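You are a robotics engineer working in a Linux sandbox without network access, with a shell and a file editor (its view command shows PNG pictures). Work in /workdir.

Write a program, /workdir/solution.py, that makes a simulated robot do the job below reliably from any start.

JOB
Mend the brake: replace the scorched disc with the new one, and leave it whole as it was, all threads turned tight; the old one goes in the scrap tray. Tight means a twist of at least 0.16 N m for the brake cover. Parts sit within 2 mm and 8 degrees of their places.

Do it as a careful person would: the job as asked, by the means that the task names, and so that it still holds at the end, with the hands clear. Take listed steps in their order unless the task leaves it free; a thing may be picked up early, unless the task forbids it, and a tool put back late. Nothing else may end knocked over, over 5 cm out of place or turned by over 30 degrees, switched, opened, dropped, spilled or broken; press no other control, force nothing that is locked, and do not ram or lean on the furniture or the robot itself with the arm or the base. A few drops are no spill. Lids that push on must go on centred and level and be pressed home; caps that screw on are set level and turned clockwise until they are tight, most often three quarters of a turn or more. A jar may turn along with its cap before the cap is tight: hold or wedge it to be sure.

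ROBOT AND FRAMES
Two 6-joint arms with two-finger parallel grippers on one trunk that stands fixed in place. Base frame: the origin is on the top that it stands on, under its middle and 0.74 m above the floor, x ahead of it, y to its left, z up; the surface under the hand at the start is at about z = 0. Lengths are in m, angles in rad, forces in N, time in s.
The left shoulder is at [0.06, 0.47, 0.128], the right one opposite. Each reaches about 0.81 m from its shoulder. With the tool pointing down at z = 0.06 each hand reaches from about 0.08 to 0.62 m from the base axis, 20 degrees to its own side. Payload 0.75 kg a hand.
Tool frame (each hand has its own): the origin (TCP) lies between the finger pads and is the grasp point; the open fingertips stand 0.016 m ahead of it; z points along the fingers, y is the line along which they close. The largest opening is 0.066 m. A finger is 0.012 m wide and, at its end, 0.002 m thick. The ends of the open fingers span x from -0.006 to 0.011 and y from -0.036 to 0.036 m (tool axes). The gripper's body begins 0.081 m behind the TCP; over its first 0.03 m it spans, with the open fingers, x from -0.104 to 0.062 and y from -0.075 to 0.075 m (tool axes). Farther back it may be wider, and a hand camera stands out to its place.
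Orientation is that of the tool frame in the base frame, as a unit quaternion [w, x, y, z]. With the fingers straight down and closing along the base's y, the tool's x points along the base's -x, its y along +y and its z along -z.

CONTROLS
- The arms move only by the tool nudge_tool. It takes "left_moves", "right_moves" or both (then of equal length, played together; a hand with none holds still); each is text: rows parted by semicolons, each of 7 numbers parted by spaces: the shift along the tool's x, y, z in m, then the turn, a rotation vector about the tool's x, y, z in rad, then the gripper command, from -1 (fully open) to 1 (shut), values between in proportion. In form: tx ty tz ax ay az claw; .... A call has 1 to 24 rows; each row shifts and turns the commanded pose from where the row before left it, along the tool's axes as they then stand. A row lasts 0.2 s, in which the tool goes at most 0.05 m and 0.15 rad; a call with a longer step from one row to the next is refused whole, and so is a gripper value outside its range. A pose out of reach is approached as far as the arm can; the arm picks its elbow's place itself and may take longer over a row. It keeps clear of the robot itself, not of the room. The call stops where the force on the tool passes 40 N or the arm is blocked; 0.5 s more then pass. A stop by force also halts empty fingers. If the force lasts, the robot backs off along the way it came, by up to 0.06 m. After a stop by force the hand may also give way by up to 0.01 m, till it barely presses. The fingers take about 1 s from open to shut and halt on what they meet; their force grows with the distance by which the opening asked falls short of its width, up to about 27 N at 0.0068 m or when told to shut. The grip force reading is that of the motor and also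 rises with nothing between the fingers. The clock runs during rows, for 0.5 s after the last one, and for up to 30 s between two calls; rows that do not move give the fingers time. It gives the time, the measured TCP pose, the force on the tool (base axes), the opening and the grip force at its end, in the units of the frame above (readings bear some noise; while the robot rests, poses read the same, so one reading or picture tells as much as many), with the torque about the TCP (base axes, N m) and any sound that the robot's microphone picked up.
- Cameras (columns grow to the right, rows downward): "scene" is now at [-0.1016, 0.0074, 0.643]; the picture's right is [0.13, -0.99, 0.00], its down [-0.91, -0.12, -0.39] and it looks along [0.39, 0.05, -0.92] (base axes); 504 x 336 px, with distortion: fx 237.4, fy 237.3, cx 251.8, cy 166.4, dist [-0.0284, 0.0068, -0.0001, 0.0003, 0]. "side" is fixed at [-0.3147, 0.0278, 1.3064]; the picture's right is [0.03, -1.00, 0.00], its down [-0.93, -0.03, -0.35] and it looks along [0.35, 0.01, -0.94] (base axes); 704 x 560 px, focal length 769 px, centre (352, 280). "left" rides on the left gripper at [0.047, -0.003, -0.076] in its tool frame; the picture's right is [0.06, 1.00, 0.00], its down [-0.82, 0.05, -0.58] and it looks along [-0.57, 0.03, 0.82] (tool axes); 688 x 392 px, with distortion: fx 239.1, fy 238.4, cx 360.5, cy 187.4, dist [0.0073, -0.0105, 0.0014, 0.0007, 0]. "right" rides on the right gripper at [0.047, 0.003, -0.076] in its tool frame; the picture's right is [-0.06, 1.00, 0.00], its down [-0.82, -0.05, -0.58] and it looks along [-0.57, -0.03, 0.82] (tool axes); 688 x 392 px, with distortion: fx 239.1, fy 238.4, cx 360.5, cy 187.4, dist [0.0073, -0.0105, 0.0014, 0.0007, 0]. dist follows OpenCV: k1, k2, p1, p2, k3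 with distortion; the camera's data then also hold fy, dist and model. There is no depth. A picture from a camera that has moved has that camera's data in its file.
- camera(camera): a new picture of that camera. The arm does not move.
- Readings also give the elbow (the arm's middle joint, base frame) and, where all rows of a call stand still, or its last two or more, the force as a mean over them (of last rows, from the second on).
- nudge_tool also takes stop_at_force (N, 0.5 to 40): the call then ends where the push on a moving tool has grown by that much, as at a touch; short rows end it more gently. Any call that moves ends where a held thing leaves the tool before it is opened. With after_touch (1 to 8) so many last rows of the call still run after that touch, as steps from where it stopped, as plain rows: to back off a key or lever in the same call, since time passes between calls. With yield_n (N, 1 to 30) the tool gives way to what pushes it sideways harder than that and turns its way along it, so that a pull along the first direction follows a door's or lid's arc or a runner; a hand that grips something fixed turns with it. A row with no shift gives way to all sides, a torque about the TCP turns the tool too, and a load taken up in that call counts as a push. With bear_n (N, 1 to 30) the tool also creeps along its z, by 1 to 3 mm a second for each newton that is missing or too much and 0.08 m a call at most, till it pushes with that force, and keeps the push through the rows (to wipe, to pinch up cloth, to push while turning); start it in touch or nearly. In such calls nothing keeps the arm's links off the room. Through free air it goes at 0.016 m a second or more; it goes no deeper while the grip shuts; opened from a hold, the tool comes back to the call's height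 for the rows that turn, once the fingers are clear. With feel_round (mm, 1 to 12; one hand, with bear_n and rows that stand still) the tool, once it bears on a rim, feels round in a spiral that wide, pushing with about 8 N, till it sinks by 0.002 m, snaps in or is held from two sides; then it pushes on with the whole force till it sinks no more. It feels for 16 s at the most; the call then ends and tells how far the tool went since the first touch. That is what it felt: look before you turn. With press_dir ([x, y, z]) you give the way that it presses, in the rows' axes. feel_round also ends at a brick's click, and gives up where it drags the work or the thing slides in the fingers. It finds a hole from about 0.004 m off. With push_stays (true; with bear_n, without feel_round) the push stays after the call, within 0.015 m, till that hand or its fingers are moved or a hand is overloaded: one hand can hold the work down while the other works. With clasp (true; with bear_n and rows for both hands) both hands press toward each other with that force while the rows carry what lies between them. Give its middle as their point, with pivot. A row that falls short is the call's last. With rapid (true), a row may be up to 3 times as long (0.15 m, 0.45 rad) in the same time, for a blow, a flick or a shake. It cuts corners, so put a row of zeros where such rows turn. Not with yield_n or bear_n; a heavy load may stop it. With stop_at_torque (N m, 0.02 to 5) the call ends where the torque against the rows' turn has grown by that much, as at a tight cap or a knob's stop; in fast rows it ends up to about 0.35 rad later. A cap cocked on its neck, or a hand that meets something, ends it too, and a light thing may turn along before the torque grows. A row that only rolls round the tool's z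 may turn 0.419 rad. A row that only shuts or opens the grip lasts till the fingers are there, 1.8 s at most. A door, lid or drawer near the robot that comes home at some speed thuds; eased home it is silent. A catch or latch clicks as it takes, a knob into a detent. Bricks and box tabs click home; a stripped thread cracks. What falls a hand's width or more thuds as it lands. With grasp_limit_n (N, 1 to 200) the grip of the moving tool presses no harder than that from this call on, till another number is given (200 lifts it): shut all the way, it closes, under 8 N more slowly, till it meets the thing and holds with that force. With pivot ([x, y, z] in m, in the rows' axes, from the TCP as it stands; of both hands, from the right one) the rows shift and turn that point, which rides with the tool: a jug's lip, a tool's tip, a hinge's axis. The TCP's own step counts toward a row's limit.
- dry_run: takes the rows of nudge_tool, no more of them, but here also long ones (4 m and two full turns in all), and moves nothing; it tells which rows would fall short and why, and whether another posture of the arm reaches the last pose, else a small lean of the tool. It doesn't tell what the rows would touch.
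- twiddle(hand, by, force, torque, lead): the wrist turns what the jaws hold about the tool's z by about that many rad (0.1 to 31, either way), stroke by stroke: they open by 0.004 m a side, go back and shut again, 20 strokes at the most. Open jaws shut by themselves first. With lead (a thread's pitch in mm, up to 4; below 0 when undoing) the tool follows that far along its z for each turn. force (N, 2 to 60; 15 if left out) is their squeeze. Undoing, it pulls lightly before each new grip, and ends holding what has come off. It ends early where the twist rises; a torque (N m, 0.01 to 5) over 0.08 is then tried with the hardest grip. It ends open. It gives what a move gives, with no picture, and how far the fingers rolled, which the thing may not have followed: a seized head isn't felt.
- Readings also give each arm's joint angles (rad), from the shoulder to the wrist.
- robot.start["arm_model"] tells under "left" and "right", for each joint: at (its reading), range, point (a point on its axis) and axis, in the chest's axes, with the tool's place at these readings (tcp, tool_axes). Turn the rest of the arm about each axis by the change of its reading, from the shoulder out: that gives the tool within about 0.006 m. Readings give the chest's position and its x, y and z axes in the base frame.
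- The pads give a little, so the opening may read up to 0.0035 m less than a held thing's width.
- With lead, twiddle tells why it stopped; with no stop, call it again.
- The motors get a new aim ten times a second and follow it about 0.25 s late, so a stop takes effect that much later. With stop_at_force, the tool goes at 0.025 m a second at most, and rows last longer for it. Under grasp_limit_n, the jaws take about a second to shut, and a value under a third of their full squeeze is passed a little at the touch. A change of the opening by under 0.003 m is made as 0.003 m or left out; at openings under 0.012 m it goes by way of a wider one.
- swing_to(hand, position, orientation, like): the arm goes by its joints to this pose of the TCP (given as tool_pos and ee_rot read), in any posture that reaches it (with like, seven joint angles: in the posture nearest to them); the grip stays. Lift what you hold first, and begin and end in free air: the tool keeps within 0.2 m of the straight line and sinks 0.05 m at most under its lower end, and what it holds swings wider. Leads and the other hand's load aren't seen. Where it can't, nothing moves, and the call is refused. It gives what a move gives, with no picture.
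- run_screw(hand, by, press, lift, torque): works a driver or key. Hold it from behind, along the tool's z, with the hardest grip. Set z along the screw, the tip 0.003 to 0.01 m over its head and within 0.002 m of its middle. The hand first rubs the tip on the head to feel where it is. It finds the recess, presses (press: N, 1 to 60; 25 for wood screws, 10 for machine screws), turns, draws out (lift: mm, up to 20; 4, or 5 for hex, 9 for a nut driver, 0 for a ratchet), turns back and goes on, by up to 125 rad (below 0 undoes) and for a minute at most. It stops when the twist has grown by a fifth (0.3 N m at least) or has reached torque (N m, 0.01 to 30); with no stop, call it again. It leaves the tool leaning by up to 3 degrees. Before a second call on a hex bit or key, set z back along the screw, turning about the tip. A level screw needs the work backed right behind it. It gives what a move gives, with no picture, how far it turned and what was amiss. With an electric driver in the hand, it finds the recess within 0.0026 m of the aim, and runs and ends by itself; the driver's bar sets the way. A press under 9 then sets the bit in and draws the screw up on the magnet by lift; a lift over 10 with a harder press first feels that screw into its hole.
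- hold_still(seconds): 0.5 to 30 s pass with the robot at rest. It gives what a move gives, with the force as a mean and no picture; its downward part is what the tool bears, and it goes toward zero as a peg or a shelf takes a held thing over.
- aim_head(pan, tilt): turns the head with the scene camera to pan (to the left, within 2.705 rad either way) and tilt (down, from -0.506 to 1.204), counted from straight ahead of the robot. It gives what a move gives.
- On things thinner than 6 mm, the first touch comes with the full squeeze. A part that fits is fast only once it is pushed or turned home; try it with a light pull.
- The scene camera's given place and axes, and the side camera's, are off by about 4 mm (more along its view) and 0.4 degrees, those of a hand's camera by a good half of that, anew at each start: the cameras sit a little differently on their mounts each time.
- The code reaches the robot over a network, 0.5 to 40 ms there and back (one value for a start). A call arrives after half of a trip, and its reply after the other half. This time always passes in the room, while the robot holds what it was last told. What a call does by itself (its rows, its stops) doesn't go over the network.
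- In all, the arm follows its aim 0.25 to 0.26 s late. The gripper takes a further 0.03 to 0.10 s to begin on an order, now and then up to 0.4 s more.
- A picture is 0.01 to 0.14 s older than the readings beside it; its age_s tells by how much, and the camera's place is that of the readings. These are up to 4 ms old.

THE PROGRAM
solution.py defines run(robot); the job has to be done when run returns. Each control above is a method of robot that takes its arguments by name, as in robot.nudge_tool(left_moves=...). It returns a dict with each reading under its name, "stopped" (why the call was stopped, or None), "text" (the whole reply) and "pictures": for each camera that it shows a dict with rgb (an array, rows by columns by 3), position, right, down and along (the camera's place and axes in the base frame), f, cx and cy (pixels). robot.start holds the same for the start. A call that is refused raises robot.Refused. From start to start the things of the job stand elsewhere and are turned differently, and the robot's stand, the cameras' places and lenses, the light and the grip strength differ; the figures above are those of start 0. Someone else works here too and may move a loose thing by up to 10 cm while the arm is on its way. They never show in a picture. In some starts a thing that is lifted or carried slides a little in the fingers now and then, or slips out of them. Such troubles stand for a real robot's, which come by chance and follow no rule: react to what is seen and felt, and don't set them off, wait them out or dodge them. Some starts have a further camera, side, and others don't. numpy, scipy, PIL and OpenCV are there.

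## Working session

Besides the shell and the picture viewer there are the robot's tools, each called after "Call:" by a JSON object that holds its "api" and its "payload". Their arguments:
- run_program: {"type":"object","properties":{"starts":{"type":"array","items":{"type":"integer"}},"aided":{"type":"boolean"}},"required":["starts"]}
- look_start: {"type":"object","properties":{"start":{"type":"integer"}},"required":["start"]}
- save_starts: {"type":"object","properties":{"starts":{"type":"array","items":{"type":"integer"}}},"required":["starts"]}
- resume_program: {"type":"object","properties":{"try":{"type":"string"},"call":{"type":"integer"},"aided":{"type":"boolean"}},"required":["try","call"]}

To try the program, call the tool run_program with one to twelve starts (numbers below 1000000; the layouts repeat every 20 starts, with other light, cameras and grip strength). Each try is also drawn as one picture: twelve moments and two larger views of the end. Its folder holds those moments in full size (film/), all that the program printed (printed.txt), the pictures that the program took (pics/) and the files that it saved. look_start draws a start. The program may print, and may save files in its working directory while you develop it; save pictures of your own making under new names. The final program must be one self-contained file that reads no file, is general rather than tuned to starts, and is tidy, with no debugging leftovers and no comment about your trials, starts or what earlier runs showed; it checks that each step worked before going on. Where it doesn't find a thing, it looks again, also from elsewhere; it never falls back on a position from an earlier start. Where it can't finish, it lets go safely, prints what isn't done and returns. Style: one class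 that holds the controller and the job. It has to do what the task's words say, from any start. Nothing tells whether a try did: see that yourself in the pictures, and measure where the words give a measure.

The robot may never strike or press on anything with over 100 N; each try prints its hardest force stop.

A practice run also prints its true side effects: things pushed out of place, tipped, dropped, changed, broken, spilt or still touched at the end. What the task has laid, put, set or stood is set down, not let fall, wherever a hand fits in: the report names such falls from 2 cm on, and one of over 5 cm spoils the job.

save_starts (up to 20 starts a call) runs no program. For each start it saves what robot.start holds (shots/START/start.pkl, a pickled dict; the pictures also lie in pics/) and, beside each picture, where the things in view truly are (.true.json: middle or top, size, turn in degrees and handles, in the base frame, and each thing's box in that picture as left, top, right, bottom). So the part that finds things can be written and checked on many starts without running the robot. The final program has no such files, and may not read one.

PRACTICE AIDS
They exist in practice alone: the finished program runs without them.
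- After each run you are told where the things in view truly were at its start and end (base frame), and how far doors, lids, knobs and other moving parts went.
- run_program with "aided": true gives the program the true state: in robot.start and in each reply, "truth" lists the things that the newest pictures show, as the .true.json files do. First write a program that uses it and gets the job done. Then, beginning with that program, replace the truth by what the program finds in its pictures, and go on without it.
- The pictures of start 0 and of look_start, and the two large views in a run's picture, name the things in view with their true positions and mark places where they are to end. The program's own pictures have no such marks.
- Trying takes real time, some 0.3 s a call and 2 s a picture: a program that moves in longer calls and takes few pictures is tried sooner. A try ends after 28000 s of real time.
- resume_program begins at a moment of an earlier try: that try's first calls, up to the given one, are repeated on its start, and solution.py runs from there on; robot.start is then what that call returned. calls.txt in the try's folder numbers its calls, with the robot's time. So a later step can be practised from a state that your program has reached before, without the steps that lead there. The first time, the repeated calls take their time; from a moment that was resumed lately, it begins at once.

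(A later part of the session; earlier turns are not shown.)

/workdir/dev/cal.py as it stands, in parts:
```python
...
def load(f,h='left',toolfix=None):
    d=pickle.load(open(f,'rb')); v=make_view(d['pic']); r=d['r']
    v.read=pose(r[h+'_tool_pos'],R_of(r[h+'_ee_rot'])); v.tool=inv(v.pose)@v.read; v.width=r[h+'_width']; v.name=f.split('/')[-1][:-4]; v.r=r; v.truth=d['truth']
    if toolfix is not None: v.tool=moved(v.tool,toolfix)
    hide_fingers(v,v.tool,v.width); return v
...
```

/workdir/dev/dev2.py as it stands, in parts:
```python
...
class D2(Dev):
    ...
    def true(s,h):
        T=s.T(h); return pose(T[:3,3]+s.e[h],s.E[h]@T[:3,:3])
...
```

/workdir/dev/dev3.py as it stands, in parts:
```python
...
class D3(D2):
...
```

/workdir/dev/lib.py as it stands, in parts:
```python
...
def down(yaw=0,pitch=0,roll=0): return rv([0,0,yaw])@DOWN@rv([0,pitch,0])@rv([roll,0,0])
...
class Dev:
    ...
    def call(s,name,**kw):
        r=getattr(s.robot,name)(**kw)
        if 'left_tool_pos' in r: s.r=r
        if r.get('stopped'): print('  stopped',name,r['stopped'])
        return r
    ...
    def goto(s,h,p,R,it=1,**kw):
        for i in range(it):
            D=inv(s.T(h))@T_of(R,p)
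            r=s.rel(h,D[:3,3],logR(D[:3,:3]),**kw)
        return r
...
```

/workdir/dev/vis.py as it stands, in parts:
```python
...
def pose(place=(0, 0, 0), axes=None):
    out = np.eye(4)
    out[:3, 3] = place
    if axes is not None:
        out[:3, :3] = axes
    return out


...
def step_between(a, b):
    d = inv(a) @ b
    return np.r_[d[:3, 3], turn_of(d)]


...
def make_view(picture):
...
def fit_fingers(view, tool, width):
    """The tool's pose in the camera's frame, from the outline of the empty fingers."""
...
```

```bash
cd /workdir; cat dev/kin.py dev/lib.py dev/dev2.py dev/dev3.py dev/draw.py dev/mont.py; cat solution.py
```

```text
from vis import *
J=[0,1,3,4,5,6]
class Kin:
    def __init__(s,start,h):
        m=start['arm_model'][h]; C=pose(start['chest position'],np.array(start['chest axes']).T)
        s.at=np.array(m['at'])[J]; s.pt=carry(C,np.array(m['point'])[J]); s.ax=np.array(m['axis'])[J]@C[:3,:3].T
        s.ax/=np.linalg.norm(s.ax,axis=1)[:,None]
        s.T0=C@pose(m['tcp'],Rotation.from_matrix(np.array(m['tool_axes']).T).as_matrix()); s.range=np.array(m['range'])[J]
    def fk(s,q):
        T=np.eye(4); P=[];A=[]
        for a,p,d in zip(s.ax,s.pt,q-s.at):
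            A.append(T[:3,:3]@a); P.append(carry(T,p)); R=turn(a*d); T=T@pose(p-R@p,R)
        T=T@s.T0; A=np.array(A)
        return T,np.vstack([np.cross(A,T[:3,3]-np.array(P)).T,A.T])
    def ik(s,T,q):
        q=np.array(q,float)
        for i in range(30):
            F,Jm=s.fk(q); e=np.r_[T[:3,3]-F[:3,3],turn_of(T[:3,:3]@F[:3,:3].T)]
            if np.abs(e).max()<1e-7: break
            d=np.linalg.solve(Jm.T@Jm+1e-6*np.eye(6),Jm.T@e); q+=d*min(1,0.4/np.abs(d).max())
        return q
import numpy as np, time, os, sys, pickle, json, cv2
from scipy.spatial.transform import Rotation as Rot
np.set_printoptions(precision=4, suppress=True, linewidth=150)
def R_of(q): return Rot.from_quat([q[1],q[2],q[3],q[0]]).as_matrix()
def q_of(R):
    q=Rot.from_matrix(R).as_quat(); return [q[3],q[0],q[1],q[2]]
def T_of(R,p):
    T=np.eye(4); T[:3,:3]=R; T[:3,3]=p; return T
def rv(v): return Rot.from_rotvec(v).as_matrix()
def logR(R): return Rot.from_matrix(R).as_rotvec()
DOWN=np.diag([-1.,1,-1])
def down(yaw=0,pitch=0,roll=0): return rv([0,0,yaw])@DOWN@rv([0,pitch,0])@rv([roll,0,0])
inv=np.linalg.inv
def camT(p): return T_of(Rot.from_matrix(np.array([p['right'],p['down'],p['along']]).T).as_matrix(),p['position'])
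class Dev:
    def __init__(s,robot):
        s.robot=robot; s.r=robot.start; s.g={'left':-1,'right':-1}; s.n=0
    def call(s,name,**kw):
        r=getattr(s.robot,name)(**kw)
        if 'left_tool_pos' in r: s.r=r
        if r.get('stopped'): print('  stopped',name,r['stopped'])
        return r
    def T(s,h): return T_of(R_of(s.r[h+'_ee_rot']),s.r[h+'_tool_pos'])
    def st(s,h,tag=''):
        r=s.r; T=s.T(h)
        print(tag,h,'t',r['time_s'],'p',T[:3,3]*1000,'rot',np.degrees(logR(T[:3,:3]@DOWN.T)).round(1),'F',r[h+'_wrist_force'],'M',r[h+'_ft_torque'],'w',r[h+'_width'],'gf',r[h+'_finger_force'],flush=True)
    def rows(s,h,rows,**kw):
        txt=';'.join(' '.join('%.5f'%v for v in row) for row in rows)
        return s.call('nudge_tool',**{h+'_moves':txt},**kw)
    def rel(s,h,dp,dr=(0,0,0),step=0.03,rstep=0.12,still=0,**kw):
        dp=np.array(dp,float); dr=np.array(dr,float)
        n=int(max(1,np.ceil(np.linalg.norm(dp)/step),np.ceil(np.linalg.norm(dr)/rstep)))
        rows=[list(rv(-dr*i/n)@dp/n)+list(dr/n)+[s.g[h]] for i in range(n)]+[[0]*6+[s.g[h]]]*still
        for i in range(0,len(rows),24):
            r=s.rows(h,rows[i:i+24],**kw)
            if r.get('stopped'): break
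        return r
    def goto(s,h,p,R,it=1,**kw):
        for i in range(it):
            D=inv(s.T(h))@T_of(R,p)
            r=s.rel(h,D[:3,3],logR(D[:3,:3]),**kw)
        return r
    def grip(s,h,g,**kw):
        s.g[h]=g; return s.rows(h,[[0]*6+[g]],**kw)
    def pic(s,c,tag=None):
        r=s.robot.camera(camera=c); p=r['pictures'][c]
        if tag:
            pickle.dump(dict(pic=p,r={k:v for k,v in s.r.items() if k not in('pictures',)},truth=r.get('truth')),open(f'{tag}.pkl','wb'))
        s.truth=r.get('truth')
        return p
from lib import *
from vis import *
from draw import *
def housing():
    s=[block(METAL,60.2,70.2,0,8.1),block(DARK,44,44,8.1,47.3,weight=0),block(METAL,46.1,46.1,47.3,54,weight=0.2),block(DARK,13.5,11.5,12,41,0,-51.5,weight=0.3)]
    for i in (-1,1):
        for j in (-1,1):
            s+=[rod(DARK,1.5,12.2,12.25,i*48.5,j*58.5),rod(METAL,3.8,8.1,12.2,i*48.5,j*58.5,weight=0)]
            s+=[rod(DARK,1.1,57,57.05,i*38.3,j*38.3),rod(METAL,3.2,54,57,i*38.3,j*38.3,weight=0)]
    return s
HOUSING=housing()
COVER=[rod(RED,36.8,0,45.2),rod(RED,21.3,45.2,63.6)]
class D2(Dev):
    def __init__(s,robot,B):
        super().__init__(robot); s.B=B; s.fix={}; s.e={h:np.zeros(3) for h in s.g}; s.E={h:np.eye(3) for h in s.g}; s.seen={}
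    def setfix(s,h):
        v=make_view(s.pic(h)); tool=inv(v.pose)@s.T(h); F,sc=fit_fingers(v,tool,s.r[h+'_width']); s.fix[h]=F; print('fix',step_between(tool,F)*1000,sc)
    def true(s,h):
        T=s.T(h); return pose(T[:3,3]+s.e[h],s.E[h]@T[:3,:3])
    def view(s,h,tag=None):
        v=make_view(s.pic(h,tag)); v.tool=s.fix[h]; hide_fingers(v,v.tool,s.r[h+'_width']); return v
    def see(s,h,shape,tag=None,others=(),quiet=False):
        v=s.view(h,tag); T=s.true(h); prior=v.tool@inv(T)@s.B; first=h not in s.seen
        cov=spread(0.008 if first else 0.003,0.06 if first else 0.02,inv(s.B)@T@pose([0,0,-0.1]))
        f=track(v,shape,prior,cov,others,search=36 if first else 9,reaches=(12,9,6,4,3,2) if first else (6,4,3,2))
        W=s.B@inv(f.pose)@v.tool; R=s.T(h)
        if f.score>0.5: s.e[h]=W[:3,3]-R[:3,3]; s.E[h]=W[:3,:3]@R[:3,:3].T; s.seen[h]=1
        if not quiet: print('  see',tag,'sc %.2f'%f.score,'true',((W[:3,3]-s.B[:3,3])*1000).round(2),'tilt',np.degrees(W[:2,2]).round(2),'e',(s.e[h]*1000).round(2),np.degrees(logR(s.E[h])).round(2))
        s.v=v; return f
    def to(s,h,p,R,it=1,**kw):
        return s.goto(h,np.array(p)-s.e[h],s.E[h].T@R,it=it,**kw)
    def tr(s,name):
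        return [(t['name'],t.get('centre'),t['yaw'],t.get('tilt')) for t in s.r['truth'] if name in t['name']]
CLOSED=HOUSING+[rod(RED,36.8,54.01,99.2),rod(RED,21.3,99.2,117.6)]
from dev2 import *
from kin import *
BAND=np.array([4,13,10,3.5,2.5,3.5])*1e-3
class D3(D2):
    def __init__(s,robot,B):
        super().__init__(robot,B); s.K={h:Kin(robot.start,h) for h in s.g}; s.play={h:np.zeros(6) for h in s.g}
    def q(s,h): return s.K[h].ik(s.T(h),np.array(s.r[h+'_joint angles'])[J])
    def step(s,h,target,gain=1.0,tol=0.0004,**kw):
        """one move toward the true pose target with dead-band feed-forward"""
        K=s.K[h]; q=s.q(h); goal=K.ik(pose(target[:3,3]-s.e[h],s.E[h].T@target[:3,:3]),q); e=(goal-q)*gain
        Jm=K.fk(q)[1]; lever=np.maximum(np.linalg.norm(Jm[:3],axis=0),0.08)
        act=np.abs(e)*lever>tol
        want=np.where(act,np.sign(e)*BAND,np.clip(s.play[h],-0.6*BAND,0.6*BAND))
        dq=np.where(act,e,0)+want-np.clip(s.play[h],-BAND,BAND)
        d=step_between(K.fk(q)[0],K.fk(q+dq)[0])
        r=s.rel(h,d[:3],d[3:],**kw)
        s.play[h]=np.clip(s.play[h]+dq-(s.q(h)-q),-BAND,BAND)
        return r
    def err(s,h,target):
        T=s.true(h); return T[:3,3]-target[:3,3],turn_of(T[:3,:3]@target[:3,:3].T)
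    def settle(s,h,target,tol=0.0006,ztol=0.001,n=12,verbose=False,**kw):
        for i in range(n):
            s.step(h,target,**kw); a,b=s.err(h,target)
            if verbose: print('    ',(a*1000).round(1),np.degrees(b).round(1))
            if np.hypot(*a[:2])<tol and abs(a[2])<ztol and np.abs(b).max()<0.012: break
        return i+1
def resumed(robot,start,B,e=None):
    st=pickle.load(open(f'/workdir/shots/{start}/start.pkl','rb'))
    print('arm_model' in robot.start)
    robot.start.setdefault('arm_model',st['arm_model'])
    d=D3(robot,B)
    for h in d.g:
        v=make_view(st['pictures'][h]); tool=inv(v.pose)@pose(st[h+'_tool_pos'],R_of(st[h+'_ee_rot'])); d.fix[h]=fit_fingers(v,tool,0.066)[0]
        if robot.start[h+'_finger_force']>5: d.g[h]=1
    d.e['left']=np.array([7.3,9,-1])*1e-3; d.E['left']=turn(np.radians([3.1,0.7,-1.4])); d.seen['left']=1
    return d
def tour(d,h,B,tag,views,shape=None):
    for k,(yaw,pitch,dist,off) in enumerate(views):
        R=down(yaw,pitch); p=B-R[:,2]*dist+R[:,0]*off
        d.to(h,p,R,it=2,still=1); d.pic(h,f'{tag}{k:02d}')
VIEWS=[(0,0,0.09,0.0),(0,0,0.05,0.01),(0,0.3,0.06,0.015),(0,-0.35,0.06,0.01),(0.8,0,0.06,0.01),(1.57,0,0.05,0.015),(1.57,0.4,0.05,0.01),(1.57,-0.3,0.06,0.015),(-0.8,0,0.06,0.01),(-1.57,0,0.05,0.015),(-1.57,-0.4,0.05,0.01),(-1.57,0.3,0.05,0.01)]
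import cv2, numpy as np
def overlay(view,fits,box=(190,0,510,260),sc=3,label=''):
    x0,y0,x1,y1=box
    im=cv2.resize(np.clip(view.rgb[y0:y1,x0:x1,::-1],0,255).astype(np.uint8),None,fx=sc,fy=sc,interpolation=cv2.INTER_CUBIC)
    m=cv2.resize(view.hidden[y0:y1,x0:x1],None,fx=sc,fy=sc,interpolation=cv2.INTER_NEAREST)
    cs,_=cv2.findContours(m,cv2.RETR_LIST,cv2.CHAIN_APPROX_SIMPLE); cv2.drawContours(im,cs,-1,(255,0,255),1)
    f=lambda p: tuple(int(v) for v in np.round((p-[x0,y0]+0.5)*sc-0.5))
    for r in fits:
        if not hasattr(r,'edge'): continue
        for p,t,e in zip(r.edge.pixels,r.trust,r.miss):
            cv2.circle(im,f(p),1,(0,255,0) if t>0.5 and abs(e)<1 else (0,255,255) if t>0.5 else (255,0,0),-1)
    cv2.putText(im,label,(3,14),0,0.5,(0,255,255),1)
    return im
def tile(ims,cols,out):
    ims=list(ims)
    while len(ims)%cols: ims.append(np.zeros_like(ims[0]))
    cv2.imwrite(out,np.vstack([np.hstack(ims[r:r+cols]) for r in range(0,len(ims),cols)]))
import sys, pickle, cv2, numpy as np, glob
# usage: mont.py out cols scale x0,y0,x1,y1 files...
def load(f):
    if f.endswith('.pkl'): return pickle.load(open(f,'rb'))['pic']['rgb'][:,:,::-1].copy()
    return cv2.imread(f)
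out,cols,sc,box=sys.argv[1],int(sys.argv[2]),float(sys.argv[3]),sys.argv[4]
ims=[]
for f in sys.argv[5:]:
    i=load(f)
    if box!='-':
        x0,y0,x1,y1=map(int,box.split(',')); i=i[y0:y1,x0:x1]
    i=cv2.resize(i,None,fx=sc,fy=sc,interpolation=cv2.INTER_CUBIC if sc>1 else cv2.INTER_AREA)
    cv2.putText(i,f.split('/')[-1][:-4],(3,14),0,0.5,(0,255,255),1); ims.append(i)
H=max(i.shape[0] for i in ims); W=max(i.shape[1] for i in ims)
ims=[cv2.copyMakeBorder(i,0,H-i.shape[0],0,W-i.shape[1],cv2.BORDER_CONSTANT) for i in ims]
while len(ims)%cols: ims.append(np.zeros_like(ims[0]))
cv2.imwrite(out,np.vstack([np.hstack(ims[r:r+cols]) for r in range(0,len(ims),cols)]))
import sys; sys.path.insert(0,'/workdir/dev')
from dev3 import *
def run(robot):
    d=D3(robot,pose([0.205,0.07,0])); h='left'; B=d.B[:3,3]
    d.setfix(h)
    d.call('swing_to',hand='right',position=[0.15,-0.3,0.25],orientation=[0,0,1,0])
    d.to(h,[0.25,0.2,0.3],down()); d.to(h,B+[-0.01,0,0.17],down(),it=2,still=1); d.see(h,CLOSED)
    d.settle(h,pose(B+[0,0,0.145],down())); d.see(h,CLOSED)
    d.settle(h,pose(B+[0,0,0.121],down())); d.see(h,CLOSED)
    d.grip(h,1)
    base=set(d.r.keys())
    def go(a,n):
        for i in range(n):
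            d.rel(h,[0,0,0],[0,0,a],still=1); t=d.tr('cover')[0]
            print(f"({d.r['left_joint angles'][6]:.3f} {d.r['left_ft_torque'][2]:.2f} {t[2]:.0f})",*[(k,d.r[k]) for k in d.r if k not in base and 'mean' not in k],end=' ')
        print()
    go(-0.008,14); go(-0.1,3); go(0.1,2); go(0.02,6); go(0.008,20); go(-0.008,24); go(0.1,1); go(0.015,40)
    go(-0.015,30)
```

```bash
cd /workdir; cat dev/cal1.py dev/cal2.py | head -150; cat dev/cal.py | head -80; ls shots/0 shots/0/pics; python3 -c "
import json;print(json.load(open('shots/0/pics/000_scene.true.json')))"; ls runs/010_start0 | head -80
```

```text
from cal import *
v=load('runs/003_start0/v00.pkl'); v.hidden[:]=0
F,sc=fit_fingers(v,v.tool,v.width); fix=step_between(v.tool,F); print(fix*1000,sc)
g=dict(bx=58,by=68,bz=8,tx=47,tz=54,tl=49,mx=44,ax=49,ay=59,az=10,cx=39,cz=56,ar=3.8,cr=3.2,asr=1.8,csr=1.5,R=37,z1=99,r=22,z2=117,z0=54.01,qx=15,qy=62,qz=35)
def make(g):
    G=SimpleNamespace(**g)
    s=[block(METAL,G.bx,G.by,0,G.bz),block(DARK,G.mx,G.mx,G.bz,G.tl,weight=0),block(METAL,G.tx,G.tx,G.tl,G.tz),block(DARK,G.qx,(G.qy-40)/2,12,G.qz,0,-(G.qy+40)/2,weight=0.3)]
    for i in (-1,1):
        for j in (-1,1):
            s+=[rod(DARK,G.asr,G.az,G.az+0.05,i*G.ax,j*G.ay),rod(METAL,G.ar,G.bz,G.az,i*G.ax,j*G.ay,weight=0)]
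            s+=[rod(DARK,G.csr,G.cz,G.cz+0.05,i*G.cx,j*G.cx),rod(METAL,G.cr,G.tz,G.cz,i*G.cx,j*G.cx,weight=0)]
    return s+[rod(RED,G.R,G.z0,G.z1),rod(RED,G.r,G.z1,G.z2)]
V=[load(f,toolfix=fix) for f in sorted(glob.glob('runs/003_start0/v*.pkl'))+['runs/004_start0/a0.pkl','runs/004_start0/a1.pkl','runs/005_start0/a0.pkl','runs/005_start0/a1.pkl']]
B=pose([0.205,0.07,0])
for v in V:
    v.prior=inv(v.pose)@B; v.cov=spread(0.006,0.06,inv(B)@v.read@pose([0,0,-0.1]))
    v.F=track(v,make(g),v.prior,v.cov,search=36,reaches=(12,9,6,4,3)).pose
free=[k for k in g if k not in ('R','z0','mx','ar','cr','tz')]
g=calibrate(V,make,g,free,reaches=(6,4,3),rounds=4)
g=calibrate(V,make,g,free,rounds=4)
for v in V:
    W=B@inv(v.F)@v.tool; print(v.name,(W[:3,3]-v.read[:3,3])*1000,np.degrees(turn_of(W@inv(v.read))))
tile([overlay(v,[v.fit],sc=1.7,box=(200,0,500,240),label=v.name) for v in V[:12]],3,'v/a.png')
from cal import *
v=load('runs/003_start0/v00.pkl'); v.hidden[:]=0
F,sc=fit_fingers(v,v.tool,v.width); fix=step_between(v.tool,F)
e=np.array([7.5,8.8,-1.5])*1e-3; E=turn(np.radians([3.1,0.7,-1.4]))
def views(pat,B,make,g,search=12,others=None):
    V=[load(f,toolfix=fix) for p in pat for f in sorted(glob.glob(p))]
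    for v in V:
        T=pose(v.read[:3,3]+e,E@v.read[:3,:3]); v.prior=v.tool@inv(T)@B; v.cov=spread(0.004,0.02,inv(B)@T)
        v.F=track(v,make(g),v.prior,v.cov,search=search,reaches=(9,6,4,3)).pose
    return V
def house(G):
    s=[block(METAL,60,70,0,G.bz),block(DARK,44,44,G.bz,G.tl,weight=0),block(METAL,G.tx,G.tx,G.tl,54,weight=0.2),block(DARK,G.qx,(G.qy-40)/2,12,G.qz,0,-(G.qy+40)/2,weight=0.3)]
    for i in (-1,1):
        for j in (-1,1):
            s+=[rod(DARK,1.5,G.az,G.az+0.05,i*G.ax,j*G.ay),rod(METAL,3.8,G.bz,G.az,i*G.ax,j*G.ay,weight=0)]
            s+=[rod(DARK,1.1,G.cz,G.cz+0.05,i*G.cx,j*G.cx),rod(METAL,3.2,54,G.cz,i*G.cx,j*G.cx,weight=0)]
    return s
g=dict(bz=8,tx=46,tl=47.3,ax=48.5,ay=58.5,az=12,cx=38.3,cz=57,qx=13.5,qy=63,qz=41,nr=33.5,nz=61,px=27,pr=2.5,pz=82,sh=6,sz=73)
def core(G): return [rod(METAL,G.nr,54,G.nz,weight=0.5),rod(METAL,G.pr,G.nz,G.pz,G.px,0,weight=0.5),rod(METAL,G.pr,G.nz,G.pz,-G.px,0,weight=0.5),block(METAL,G.sh,G.sh,G.nz,G.sz,weight=0.5)]
def mk(g): G=SimpleNamespace(**g); return house(G)+core(G)
B=pose([0.205,0.07,0])
if __name__=='__main__':
    V=views(['runs/010_start0/e*.pkl'],B,mk,g)
    g=calibrate(V,mk,g,list(g),reaches=(4,3),rounds=4); g=calibrate(V,mk,g,list(g),rounds=3)
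    ims=[overlay(V[k],[V[k].fit],sc=2.3,box=(230,20,470,220),label=V[k].name) for k in (1,3,10)]
    def mm(g): G=SimpleNamespace(**g); return [rod(METAL,32,0,G.fz),rod(BLUE,G.r,G.fz,G.z),rod(DARK,G.ri,G.zi,G.zi+0.05,weight=0.5),notch(6,G.nw,0,G.fz,G.nx+6),notch(6,G.nw,0,G.fz,-G.nx-6)]
    g2=dict(fz=4,r=22,z=27.5,ri=14,zi=28,nw=3.5,nx=24)
    V=views(['runs/010_start0/p0*.pkl','runs/010_start0/g7.pkl'],pose([0.299,0.184,0]),mm,g2,20)
    fr=[k for k in g2 if k not in('zi',)]
    g2=calibrate(V,mm,g2,fr,reaches=(4,3),rounds=4); g2=calibrate(V,mm,g2,fr,rounds=3)
    ims+=[overlay(V[k],[V[k].fit],sc=2.3,box=(230,20,470,220),label=V[k].name) for k in (0,2,6)]
    def md(g): G=SimpleNamespace(**g); return [rod(ORANGE,23,0,G.fz),rod(BRASS,G.r,G.fz,G.z),block(DARK,G.h,G.h,21,21.05)]
    g3=dict(fz=4,r=12,z=20.8,h=6.5)
    V=views(['runs/010_start0/n0*.pkl'],pose([0.059,0.17,0],turn([0,0,np.radians(77)])),md,g3,20)
    g3=calibrate(V,md,g3,list(g3),reaches=(4,3),rounds=4); g3=calibrate(V,md,g3,list(g3),rounds=3)
    ims+=[overlay(V[k],[V[k].fit] if k<3 else [],sc=3.45,box=(270,60,430,193),label=V[k].name) for k in (0,1,2,3,5,6)]
    ims=[cv2.resize(i,(552,460)) for i in ims]
    tile(ims,3,'v/a.png')
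import sys; sys.path.insert(0,'/workdir/dev')
from vis import *; from lib import R_of; from draw import *
import pickle, glob
from scipy.optimize import least_squares
np.set_printoptions(precision=2, suppress=True, linewidth=150)
def load(f,h='left',toolfix=None):
    d=pickle.load(open(f,'rb')); v=make_view(d['pic']); r=d['r']
    v.read=pose(r[h+'_tool_pos'],R_of(r[h+'_ee_rot'])); v.tool=inv(v.pose)@v.read; v.width=r[h+'_width']; v.name=f.split('/')[-1][:-4]; v.r=r; v.truth=d['truth']
    if toolfix is not None: v.tool=moved(v.tool,toolfix)
    hide_fingers(v,v.tool,v.width); return v
def calibrate(views,make,g,free,sig=3.0,rounds=3,reaches=(3,2,2),others=None):
    """views have .F (pose), .prior, .cov ; make(g)->shape"""
    g=dict(g); g0=dict(g)
    for it in range(rounds):
        sh=make(g); fits=[]
        for v in views:
            f=track(v,sh,v.prior,v.cov,start=v.F,reaches=reaches,others=getattr(v,'others',())); v.F=f.pose; v.fit=f; fits.append(f)
        def pts(sh,v):
            eye=inv(v.F)[:3,3]
            return np.vstack([outline(s,eye,c)[0] for s,c in zip(sh,v.fit.edge.counts)])[v.fit.edge.index]
        n=len(free); H=np.diag(np.ones(n)/sig**2); b=np.array([(g0[k]-g[k])/sig**2 for k in free])
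        shs=[make({**g,k:g[k]+0.01}) for k in free]
        for v in views:
            f=v.fit; e=f.edge; P=pts(sh,v); px=project(v,carry(v.F,P)); r=((f.found-px)*e.normal).sum(1)
            Jg=np.stack([((project(v,carry(v.F,pts(s,v)))-px)*e.normal).sum(1)/0.01 for s in shs],1)
            Jx=np.stack([((project(v,carry(moved(v.F,d*1e-5),P))-px)*e.normal).sum(1)/1e-5 for d in np.eye(6)],1)
            w=f.trust*e.weight/(1+(r/1.0)**2)**2/0.7**2
            S=inv(v.cov); A=Jx.T@(Jx*w[:,None])+S; C=Jx.T@(Jg*w[:,None]); bx=Jx.T@(w*r)+S@step_between(v.F,v.prior)
            H+=Jg.T@(Jg*w[:,None])-C.T@np.linalg.solve(A,C); b+=Jg.T@(w*r)-C.T@np.linalg.solve(A,bx)
        d=np.linalg.solve(H,b)
        for k,x in zip(free,d): g[k]+=x
    sd=np.sqrt(np.diag(inv(H)))
    print(' '.join(f'{k}={g[k]:.2f}({s:.2f})' for k,s in zip(free,sd)))
    print('score',np.array([v.fit.score for v in views]),'rms',np.mean([np.sqrt(np.average(np.minimum(v.fit.miss**2,1),weights=v.fit.trust)) for v in views]).round(3))
    return g
shots/0:
pics
start.pkl

shots/0/pics:
000_left.json
000_left.png
000_left.true.json
000_right.json
000_right.png
000_right.true.json
000_scene.json
000_scene.png
000_scene.true.json
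000_side.json
000_side.png
000_side.true.json
{'time_s': 0.0, 'things': [{'name': 'disc', 'centre': [0.059, 0.17, 0.011], 'size': [0.046, 0.046, 0.021], 'yaw': 77.0, 'tilt': 0, 'foot_top_z': [0.0, 0.021], 'box': [193, 189, 209, 206]}, {'name': 'brake cover', 'centre': [0.205, 0.07, 0.086], 'size': [0.074, 0.074, 0.064], 'yaw': -90.0, 'tilt': 0, 'foot_top_z': [0.054, 0.118], 'box': [229, 127, 258, 158]}, {'name': 'brake tray', 'top': [0.136, -0.147, 0.004], 'size': [0.134, 0.094], 'yaw': -105.0}, {'name': 'brake leaflet', 'centre': [0.486, 0.053, 0.133], 'size': [0.42, 0.193, 0.265], 'yaw': -101.0, 'tilt': 0, 'foot_top_z': [0.0, 0.265], 'box': [193, -7, 344, 121]}, {'name': 'scrap tray', 'centre': [0.136, -0.147, 0.014], 'size': [0.14, 0.1, 0.028], 'yaw': -105.0, 'tilt': 0, 'foot_top_z': [0.0, 0.028], 'box': [289, 159, 349, 210]}]}
calls.txt
e00.pkl
e01.pkl
e02.pkl
e03.pkl
e04.pkl
e05.pkl
e06.pkl
e07.pkl
e08.pkl
e09.pkl
e10.pkl
e11.pkl
film
film.png
g0.pkl
g1.pkl
g2.pkl
g3.pkl
g4.pkl
g5.pkl
g6.pkl
g7.pkl
h0.pkl
h1.pkl
h2.pkl
h3.pkl
h4.pkl
h5.pkl
h6.pkl
h7.pkl
n00.pkl
n01.pkl
n02.pkl
n03.pkl
n04.pkl
n05.pkl
n06.pkl
n07.pkl
p00.pkl
p01.pkl
p02.pkl
p03.pkl
p04.pkl
p05.pkl
pics
printed.txt
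s00.pkl
s01.pkl
s02.pkl
s03.pkl
s04.pkl
s05.pkl
s06.pkl
s07.pkl
s08.pkl
s09.pkl
s10.pkl
s11.pkl
sc.pkl
solution.py
```

View /workdir/start0/pics/000_side.png

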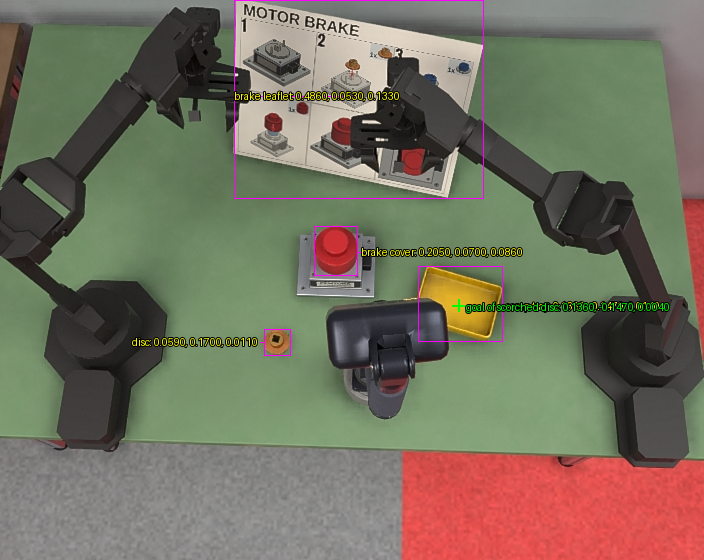

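```bash
cd /workdir; python3 -c "
import json,pickle,numpy as np
for s in range(20):
    T={}
    for c in ('scene','side','left','right'):
        try:
            for t in json.load(open(f'shots/{s}/pics/000_{c}.true.json'))['things']: T[t['name']]=t
        except Exception as e: pass
    st=pickle.load(open(f'shots/{s}/start.pkl','rb'))
    f=lambda n:(T[n]['centre'][:2],T[n]['yaw']) if n in T else None
    print(s,'B',f('brake cover')[0] if 'brake cover' in T else None,'D',f('disc'),'T',f('scrap tray'),'L',f('brake leaflet'),'l',np.round(st['left_tool_pos'],2),'r',np.round(st['right_tool_pos'],2),st['head pan, tilt'],round(st['pictures']['scene']['f']))
st=pickle.load(open('shots/0/start.pkl','rb'));print(st['arm_model']['left']);print(st.keys())
"; python3 dev/mont.py v/a.png 4 0.9 - shots/{0,1,2,3,8,12,13,15,16,17,18,19}/pics/000_scene.png
```

```text
0 B [0.205, 0.07] D ([0.059, 0.17], 77.0) T ([0.136, -0.147], -105.0) L ([0.486, 0.053], -101.0) l [0.32 0.27 0.29] r [ 0.29 -0.03  0.24] [0.127, 1.166] 237
1 B [0.255, 0.02] D ([0.292, 0.144], 61.0) T ([0.158, -0.181], -115.0) L ([0.518, 0.121], -84.0) l [0.32 0.15 0.24] r [ 0.33 -0.11  0.24] [-0.202, 0.993] 267
2 B [0.255, 0.02] D ([0.146, 0.113], -116.0) T ([0.17, -0.147], -91.0) L ([0.43, 0.125], -83.0) l [0.31 0.16 0.29] r [ 0.28 -0.08  0.28] [0.33, 1.192] 220
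3 B [0.205, 0.07] D ([0.262, 0.269], -150.0) T ([0.162, -0.138], -76.0) L ([0.468, 0.037], -96.0) l [0.33 0.26 0.29] r [ 0.29 -0.01  0.24] [0.077, 1.087] 269
4 B [0.205, -0.03] D ([0.199, 0.181], 51.0) T ([0.097, -0.163], -112.0) L ([0.422, -0.032], -91.0) l [0.27 0.1  0.28] r [ 0.31 -0.16  0.24] [-0.293, 1.044] 275
5 B [0.155, -0.03] D ([0.155, 0.197], -177.0) T ([0.201, -0.293], -89.0) L ([0.428, 0.029], -103.0) l [0.35 0.06 0.24] r [ 0.27 -0.23  0.31] [-0.288, 1.136] 273
6 B [0.155, 0.02] D ([0.221, 0.19], 70.0) T ([0.175, -0.239], -95.0) L ([0.398, -0.015], -84.0) l [0.31 0.17 0.27] r [ 0.32 -0.14  0.24] [-0.164, 1.131] 264
7 B [0.205, 0.07] D ([0.098, 0.172], -104.0) T ([0.126, -0.131], -59.0) L ([0.461, 0.024], -87.0) l [0.28 0.22 0.31] r [ 0.28 -0.04  0.26] [-0.049, 1.14] 214
8 B [0.155, 0.02] D ([0.176, 0.234], -4.0) T ([0.084, -0.242], -57.0) L ([0.377, 0.027], -75.0) l [0.31 0.18 0.24] r [ 0.34 -0.1   0.26] [0.009, 1.141] 236
9 B [0.255, 0.02] D ([0.058, 0.1], 77.0) T ([0.178, -0.182], -108.0) L ([0.521, 0.043], -91.0) l [0.32 0.14 0.24] r [ 0.33 -0.12  0.24] [0.003, 1.145] 249
10 B [0.155, -0.03] D ([0.096, 0.128], 81.0) T ([0.037, -0.155], -64.0) L ([0.418, -0.041], -102.0) l [0.34 0.11 0.24] r [ 0.34 -0.25  0.24] [0.134, 1.218] 211
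11 B [0.255, 0.02] D ([0.198, 0.188], 125.0) T ([0.145, -0.199], -56.0) L ([0.497, 0.004], -87.0) l [0.31 0.18 0.28] r [ 0.34 -0.1   0.24] [-0.267, 1.119] 234
12 B [0.155, 0.07] D ([0.132, 0.186], -137.0) T ([0.123, -0.126], -106.0) L ([0.404, 0.147], -84.0) l [0.32 0.27 0.28] r [ 0.29 -0.02  0.24] [0.113, 1.004] 228
13 B [0.155, 0.07] D ([0.143, 0.278], 13.0) T None L ([0.334, -0.06], -93.0) l [0.37 0.42 0.29] r [ 0.39 -0.47  0.2 ] [0.147, 1.103] 261
14 B [0.255, 0.02] D ([0.055, 0.13], 29.0) T ([0.258, -0.173], -101.0) L ([0.454, 0.02], -91.0) l [0.31 0.16 0.28] r [ 0.32 -0.16  0.28] [0.34, 1.201] 214
15 B [0.155, -0.08] D ([0.208, 0.104], 47.0) T ([0.08, -0.239], -104.0) L ([0.415, -0.189], -94.0) l [0.3  0.47 0.32] r [ 0.28 -0.31  0.34] [-0.089, 1.061] 218
16 B [0.155, -0.03] D ([0.098, 0.108], -1.0) T ([0.116, -0.238], -103.0) L ([0.357, 0.079], -95.0) l [0.29 0.01 0.24] r [ 0.31 -0.28  0.33] [-0.213, 1.201] 244
17 B [0.155, 0.07] D ([0.176, 0.256], 15.0) T ([0.147, -0.135], -117.0) L ([0.391, -0.006], -88.0) l [0.39 0.38 0.28] r [ 0.29 -0.01  0.24] [0.194, 1.14] 243
18 B [0.205, 0.02] D ([0.218, 0.203], 42.0) T ([0.288, -0.233], -92.0) L ([0.426, 0.088], -86.0) l [0.31 0.17 0.24] r [ 0.33 -0.12  0.24] [0.127, 1.201] 259
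19 B [0.205, 0.02] D ([0.16, 0.22], 170.0) T ([0.063, -0.174], -99.0) L ([0.43, 0.123], -77.0) l [0.34 0.24 0.24] r [ 0.28 -0.07  0.27] [-0.456, 1.201] 204
{'at': [0.65747, -0.06126, 0.0, 1.42995, 0.00087, 1.79001, 0.65467], 'range': [[-3.05433, 3.05433], [-1.81514, 1.22173], [0.0, 0.0], [0.03491, 3.10669], [-3.05433, 3.05433], [-1.8326, 2.19911], [-3.05433, 3.05433]], 'point': [[0.06, 0.47, -0.048], [0.06, 0.47, 0.0], [0.06, 0.47, 0.0], [0.0925, 0.4449, 0.3031], [0.2476, 0.3252, 0.3433], [0.3251, 0.2653, 0.3634], [0.3237, 0.2663, 0.2586]], 'axis': [[0.0, 0.0, -1.0], [0.6111, 0.7915, 0.0], [0.0, 0.0, 0.0], [0.6111, 0.7915, 0.0], [-0.7754, 0.5987, -0.2008], [0.6113, 0.7914, -0.0008], [0.014, -0.0097, 0.9999]], 'slides': [False, False, False, False, False, False, False], 'tcp': [0.3224, 0.2673, 0.1636], 'tool_axes': [[-0.9999, 0.0022, 0.0132], [0.0023, 1.0, 0.0097], [-0.0132, 0.0097, -0.9999]]}
dict_keys(['stopped', 'text', 'time_s', 'left_tool_pos', 'left_ee_rot', 'left_wrist_force', 'left_ft_torque', 'left_width', 'left_finger_force', 'left_joint angles', 'left_elbow', 'right_tool_pos', 'right_ee_rot', 'right_wrist_force', 'right_ft_torque', 'right_width', 'right_finger_force', 'right_joint angles', 'right_elbow', 'chest position', 'chest axes', 'head pan, tilt', 'pictures', 'arm_model'])
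```

View /workdir/v/a.png

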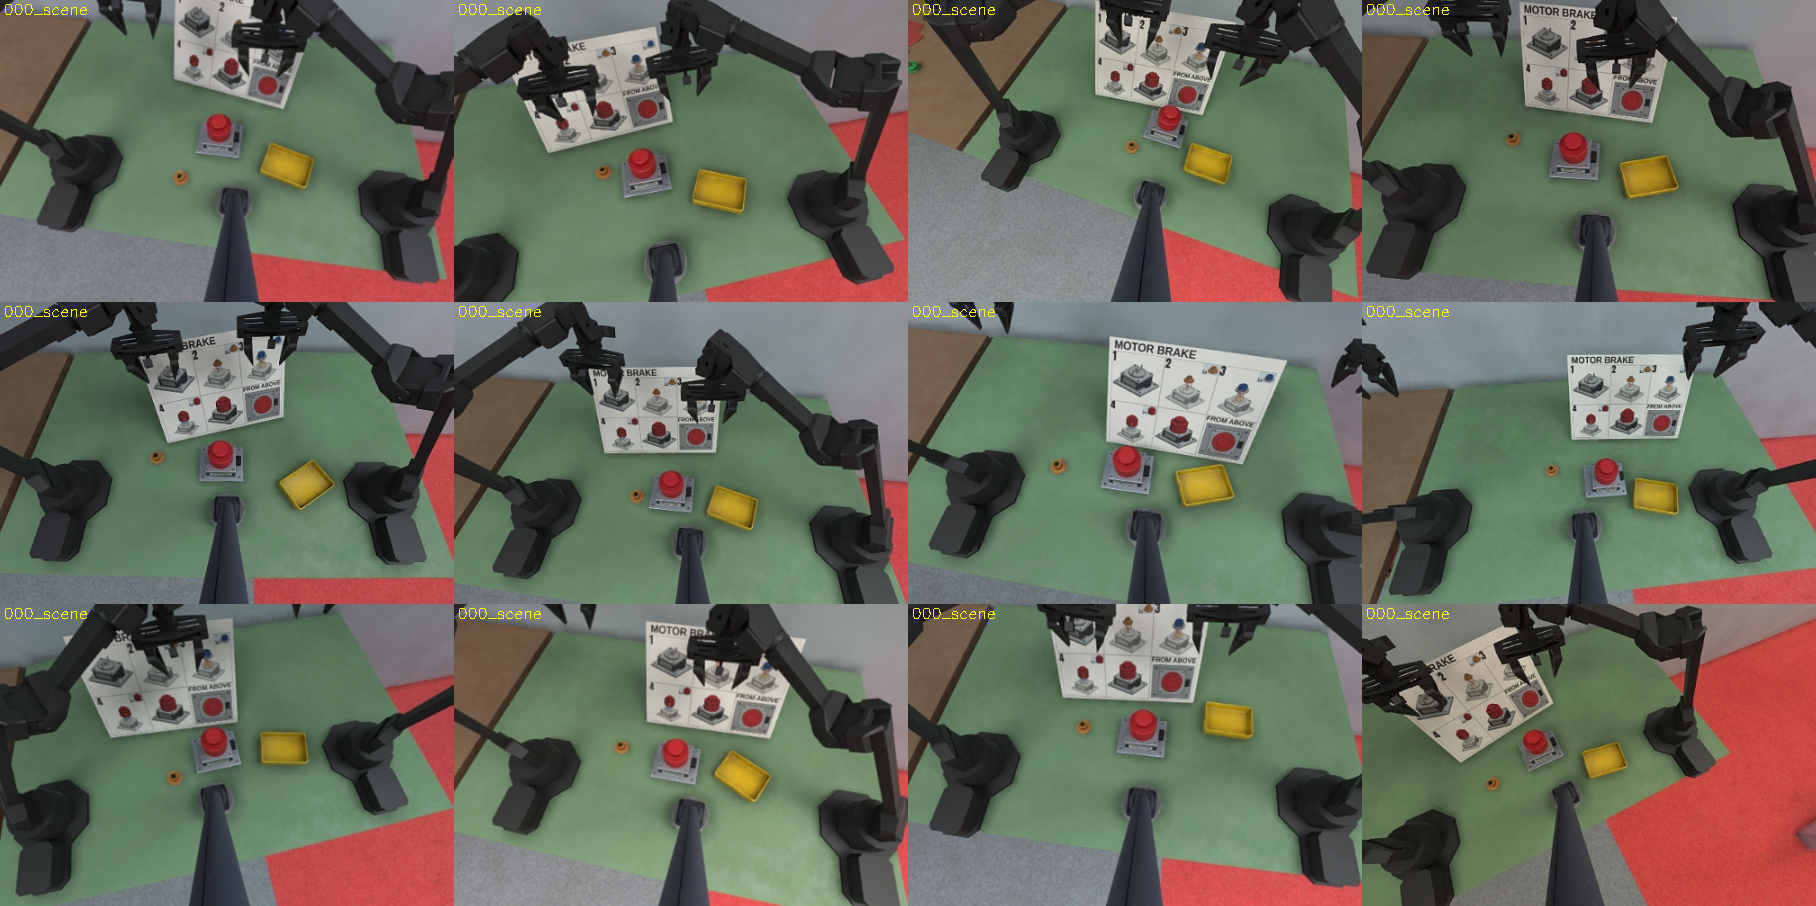

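```bash
cd /workdir; python3 dev/mont.py v/a.png 4 1.9 230,30,490,260 runs/010_start0/{g0,g3,g7,p00,p03,s00,h2,h7,e01,n00,n01}.pkl runs/008_start0/d0*0*.pkl 2>&1 | tail -1; ls runs/008_start0 runs/009_start0 | tr '\n' ' '
```

```text
FileNotFoundError: [Errno 2] No such file or directory: 'runs/008_start0/d0*0*.pkl'
runs/008_start0: calls.txt d0.pkl d1.pkl d2.pkl film film.png pics printed.txt solution.py  runs/009_start0: c0.pkl c1.pkl c2.pkl calls.txt film film.png m00.pkl m01.pkl m02.pkl m03.pkl m04.pkl m05.pkl m06.pkl m07.pkl m08.pkl m09.pkl m10.pkl m11.pkl pics printed.txt solution.py 
```

```bash
cd /workdir; python3 dev/mont.py v/a.png 4 1.8 230,30,490,260 runs/010_start0/{g0,g3,g7,p00,p03,s00,h2,h7,e01,n00,n01}.pkl runs/008_start0/d2.pkl
```

```text
(no output)
```

View /workdir/v/a.png

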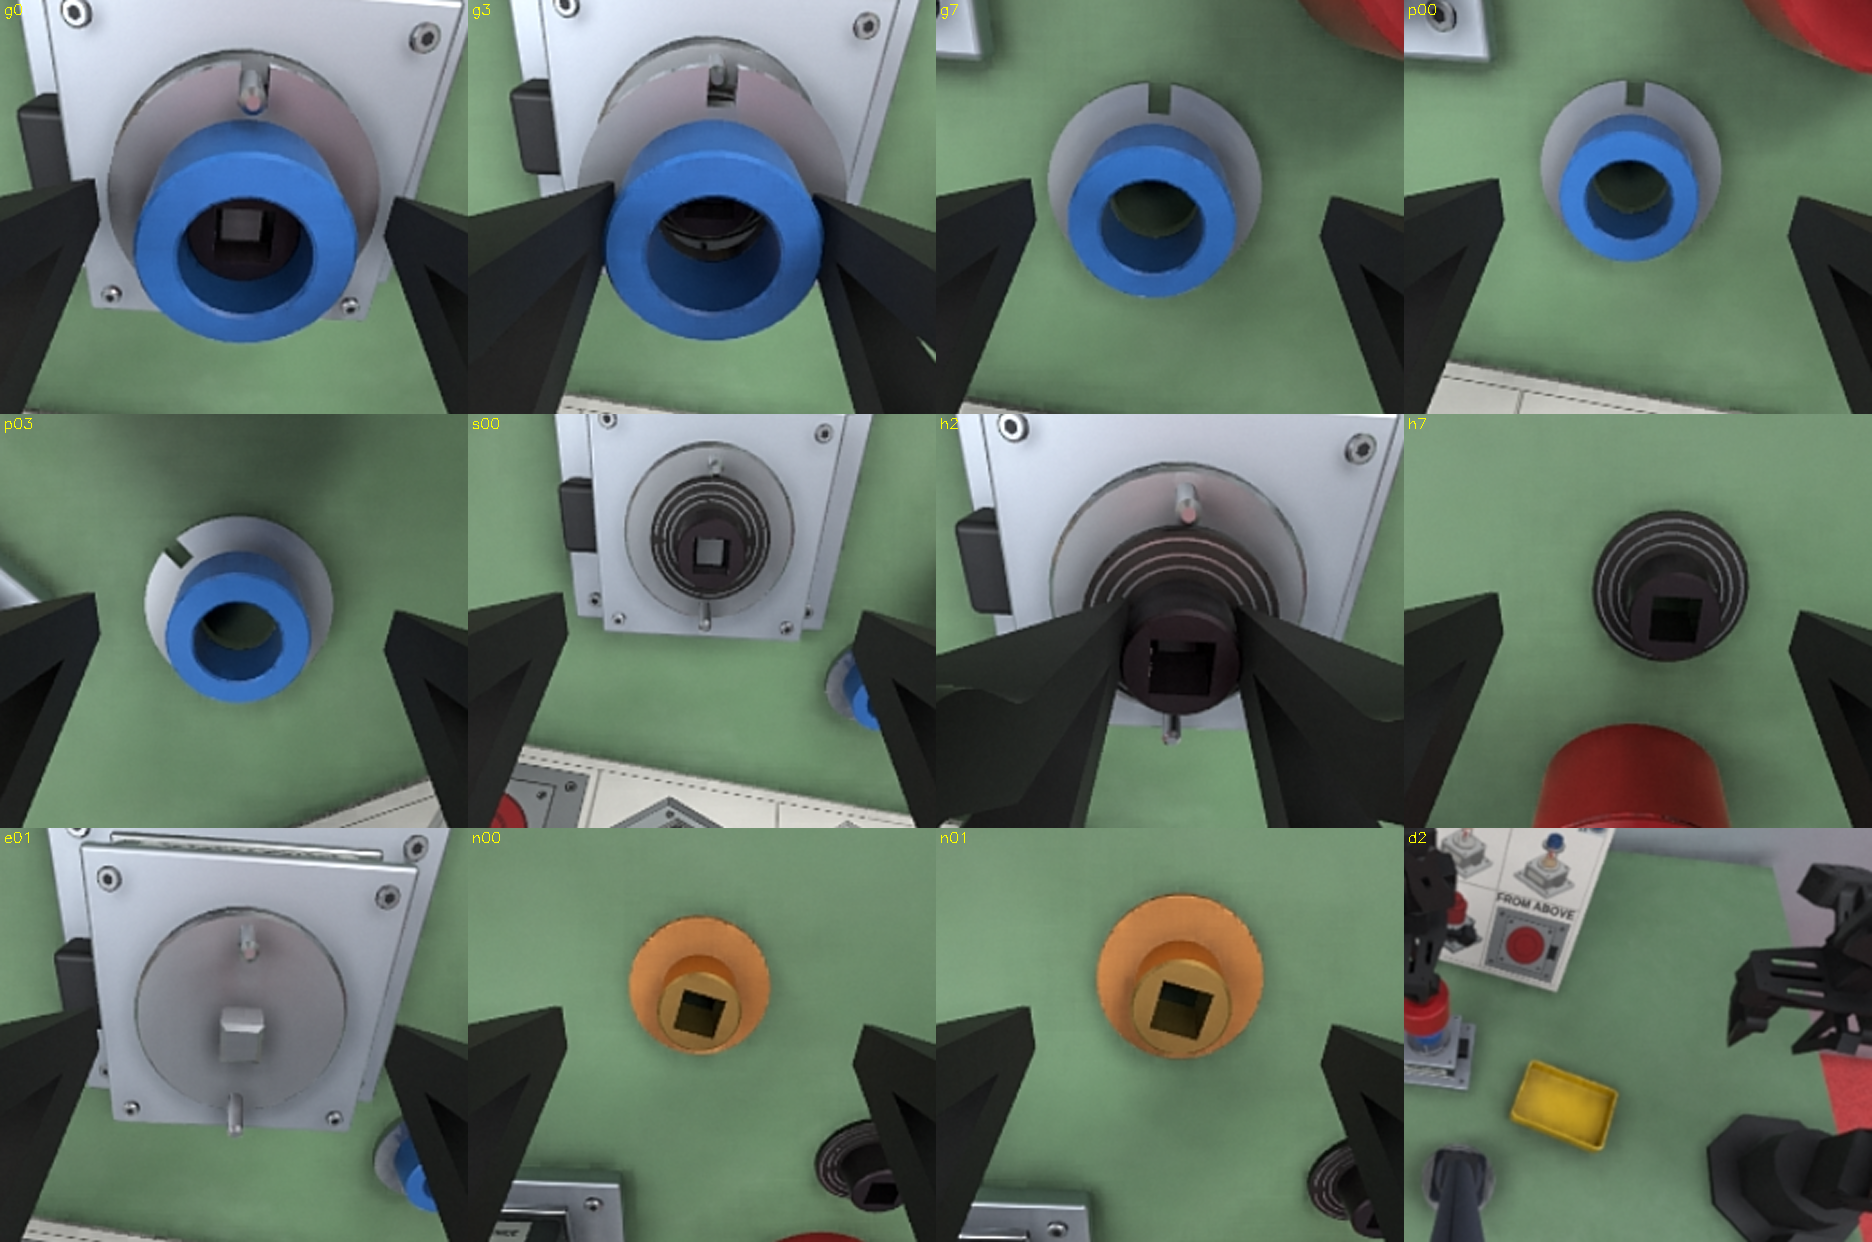

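```bash
cd /workdir; cat > solution.py <<'E'
import sys; sys.path.insert(0,'/workdir/dev')
from dev3 import *
def run(robot):
    d=D3(robot,pose([0.205,0.07,0]))
    for h,s in (('left',1),('right',-1)):
        v=make_view(robot.start['pictures'][h]); tool=inv(v.pose)@d.T(h); F,sc=fit_fingers(v,tool,d.r[h+'_width'])
        d.goto(h,[0.17,s*0.33,0.22],down(),it=2)
        v=make_view(d.pic(h,h)); tool=inv(v.pose)@d.T(h); F2,sc2=fit_fingers(v,tool,d.r[h+'_width'])
        print(h,round(sc,2),round(sc2,2),(step_between(F,F2)*1000).round(2),(d.T(h)[:3,3]*1000).round())
    d.call('aim_head',pan=0,tilt=1.15)
    d.pic('scene','sc')
    r=robot.camera(camera='scene'); 
    if abs(robot.start['left_tool_pos'][0]-0.3223)<0.0003:
        print(list(r.keys()))
        for h,p in (('left',[0.155,0.02,0.121]),('left',[0.058,0.1,0.022]),('left',[0.0,0.1,0.022]),('left',[-0.05,0.12,0.022]),('right',[0.155,-0.03,0.121]),('left',[0.11,0.0,0.121])):
            out=''
            for yaw in np.arange(-3.0,3.1,0.5):
                D=step_between(d.T(h),pose(p,down(yaw)))
                t=robot.dry_run(**{h+'_moves':' '.join('%.4f'%x for x in D)+' -1'})['text']
                out+=' %.1f:%s'%(yaw,'ok' if 'fall short' not in t else t[t.find('fall short')+11:][:60])
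            print(h,p,out)
E
```

```text
(no output)
```

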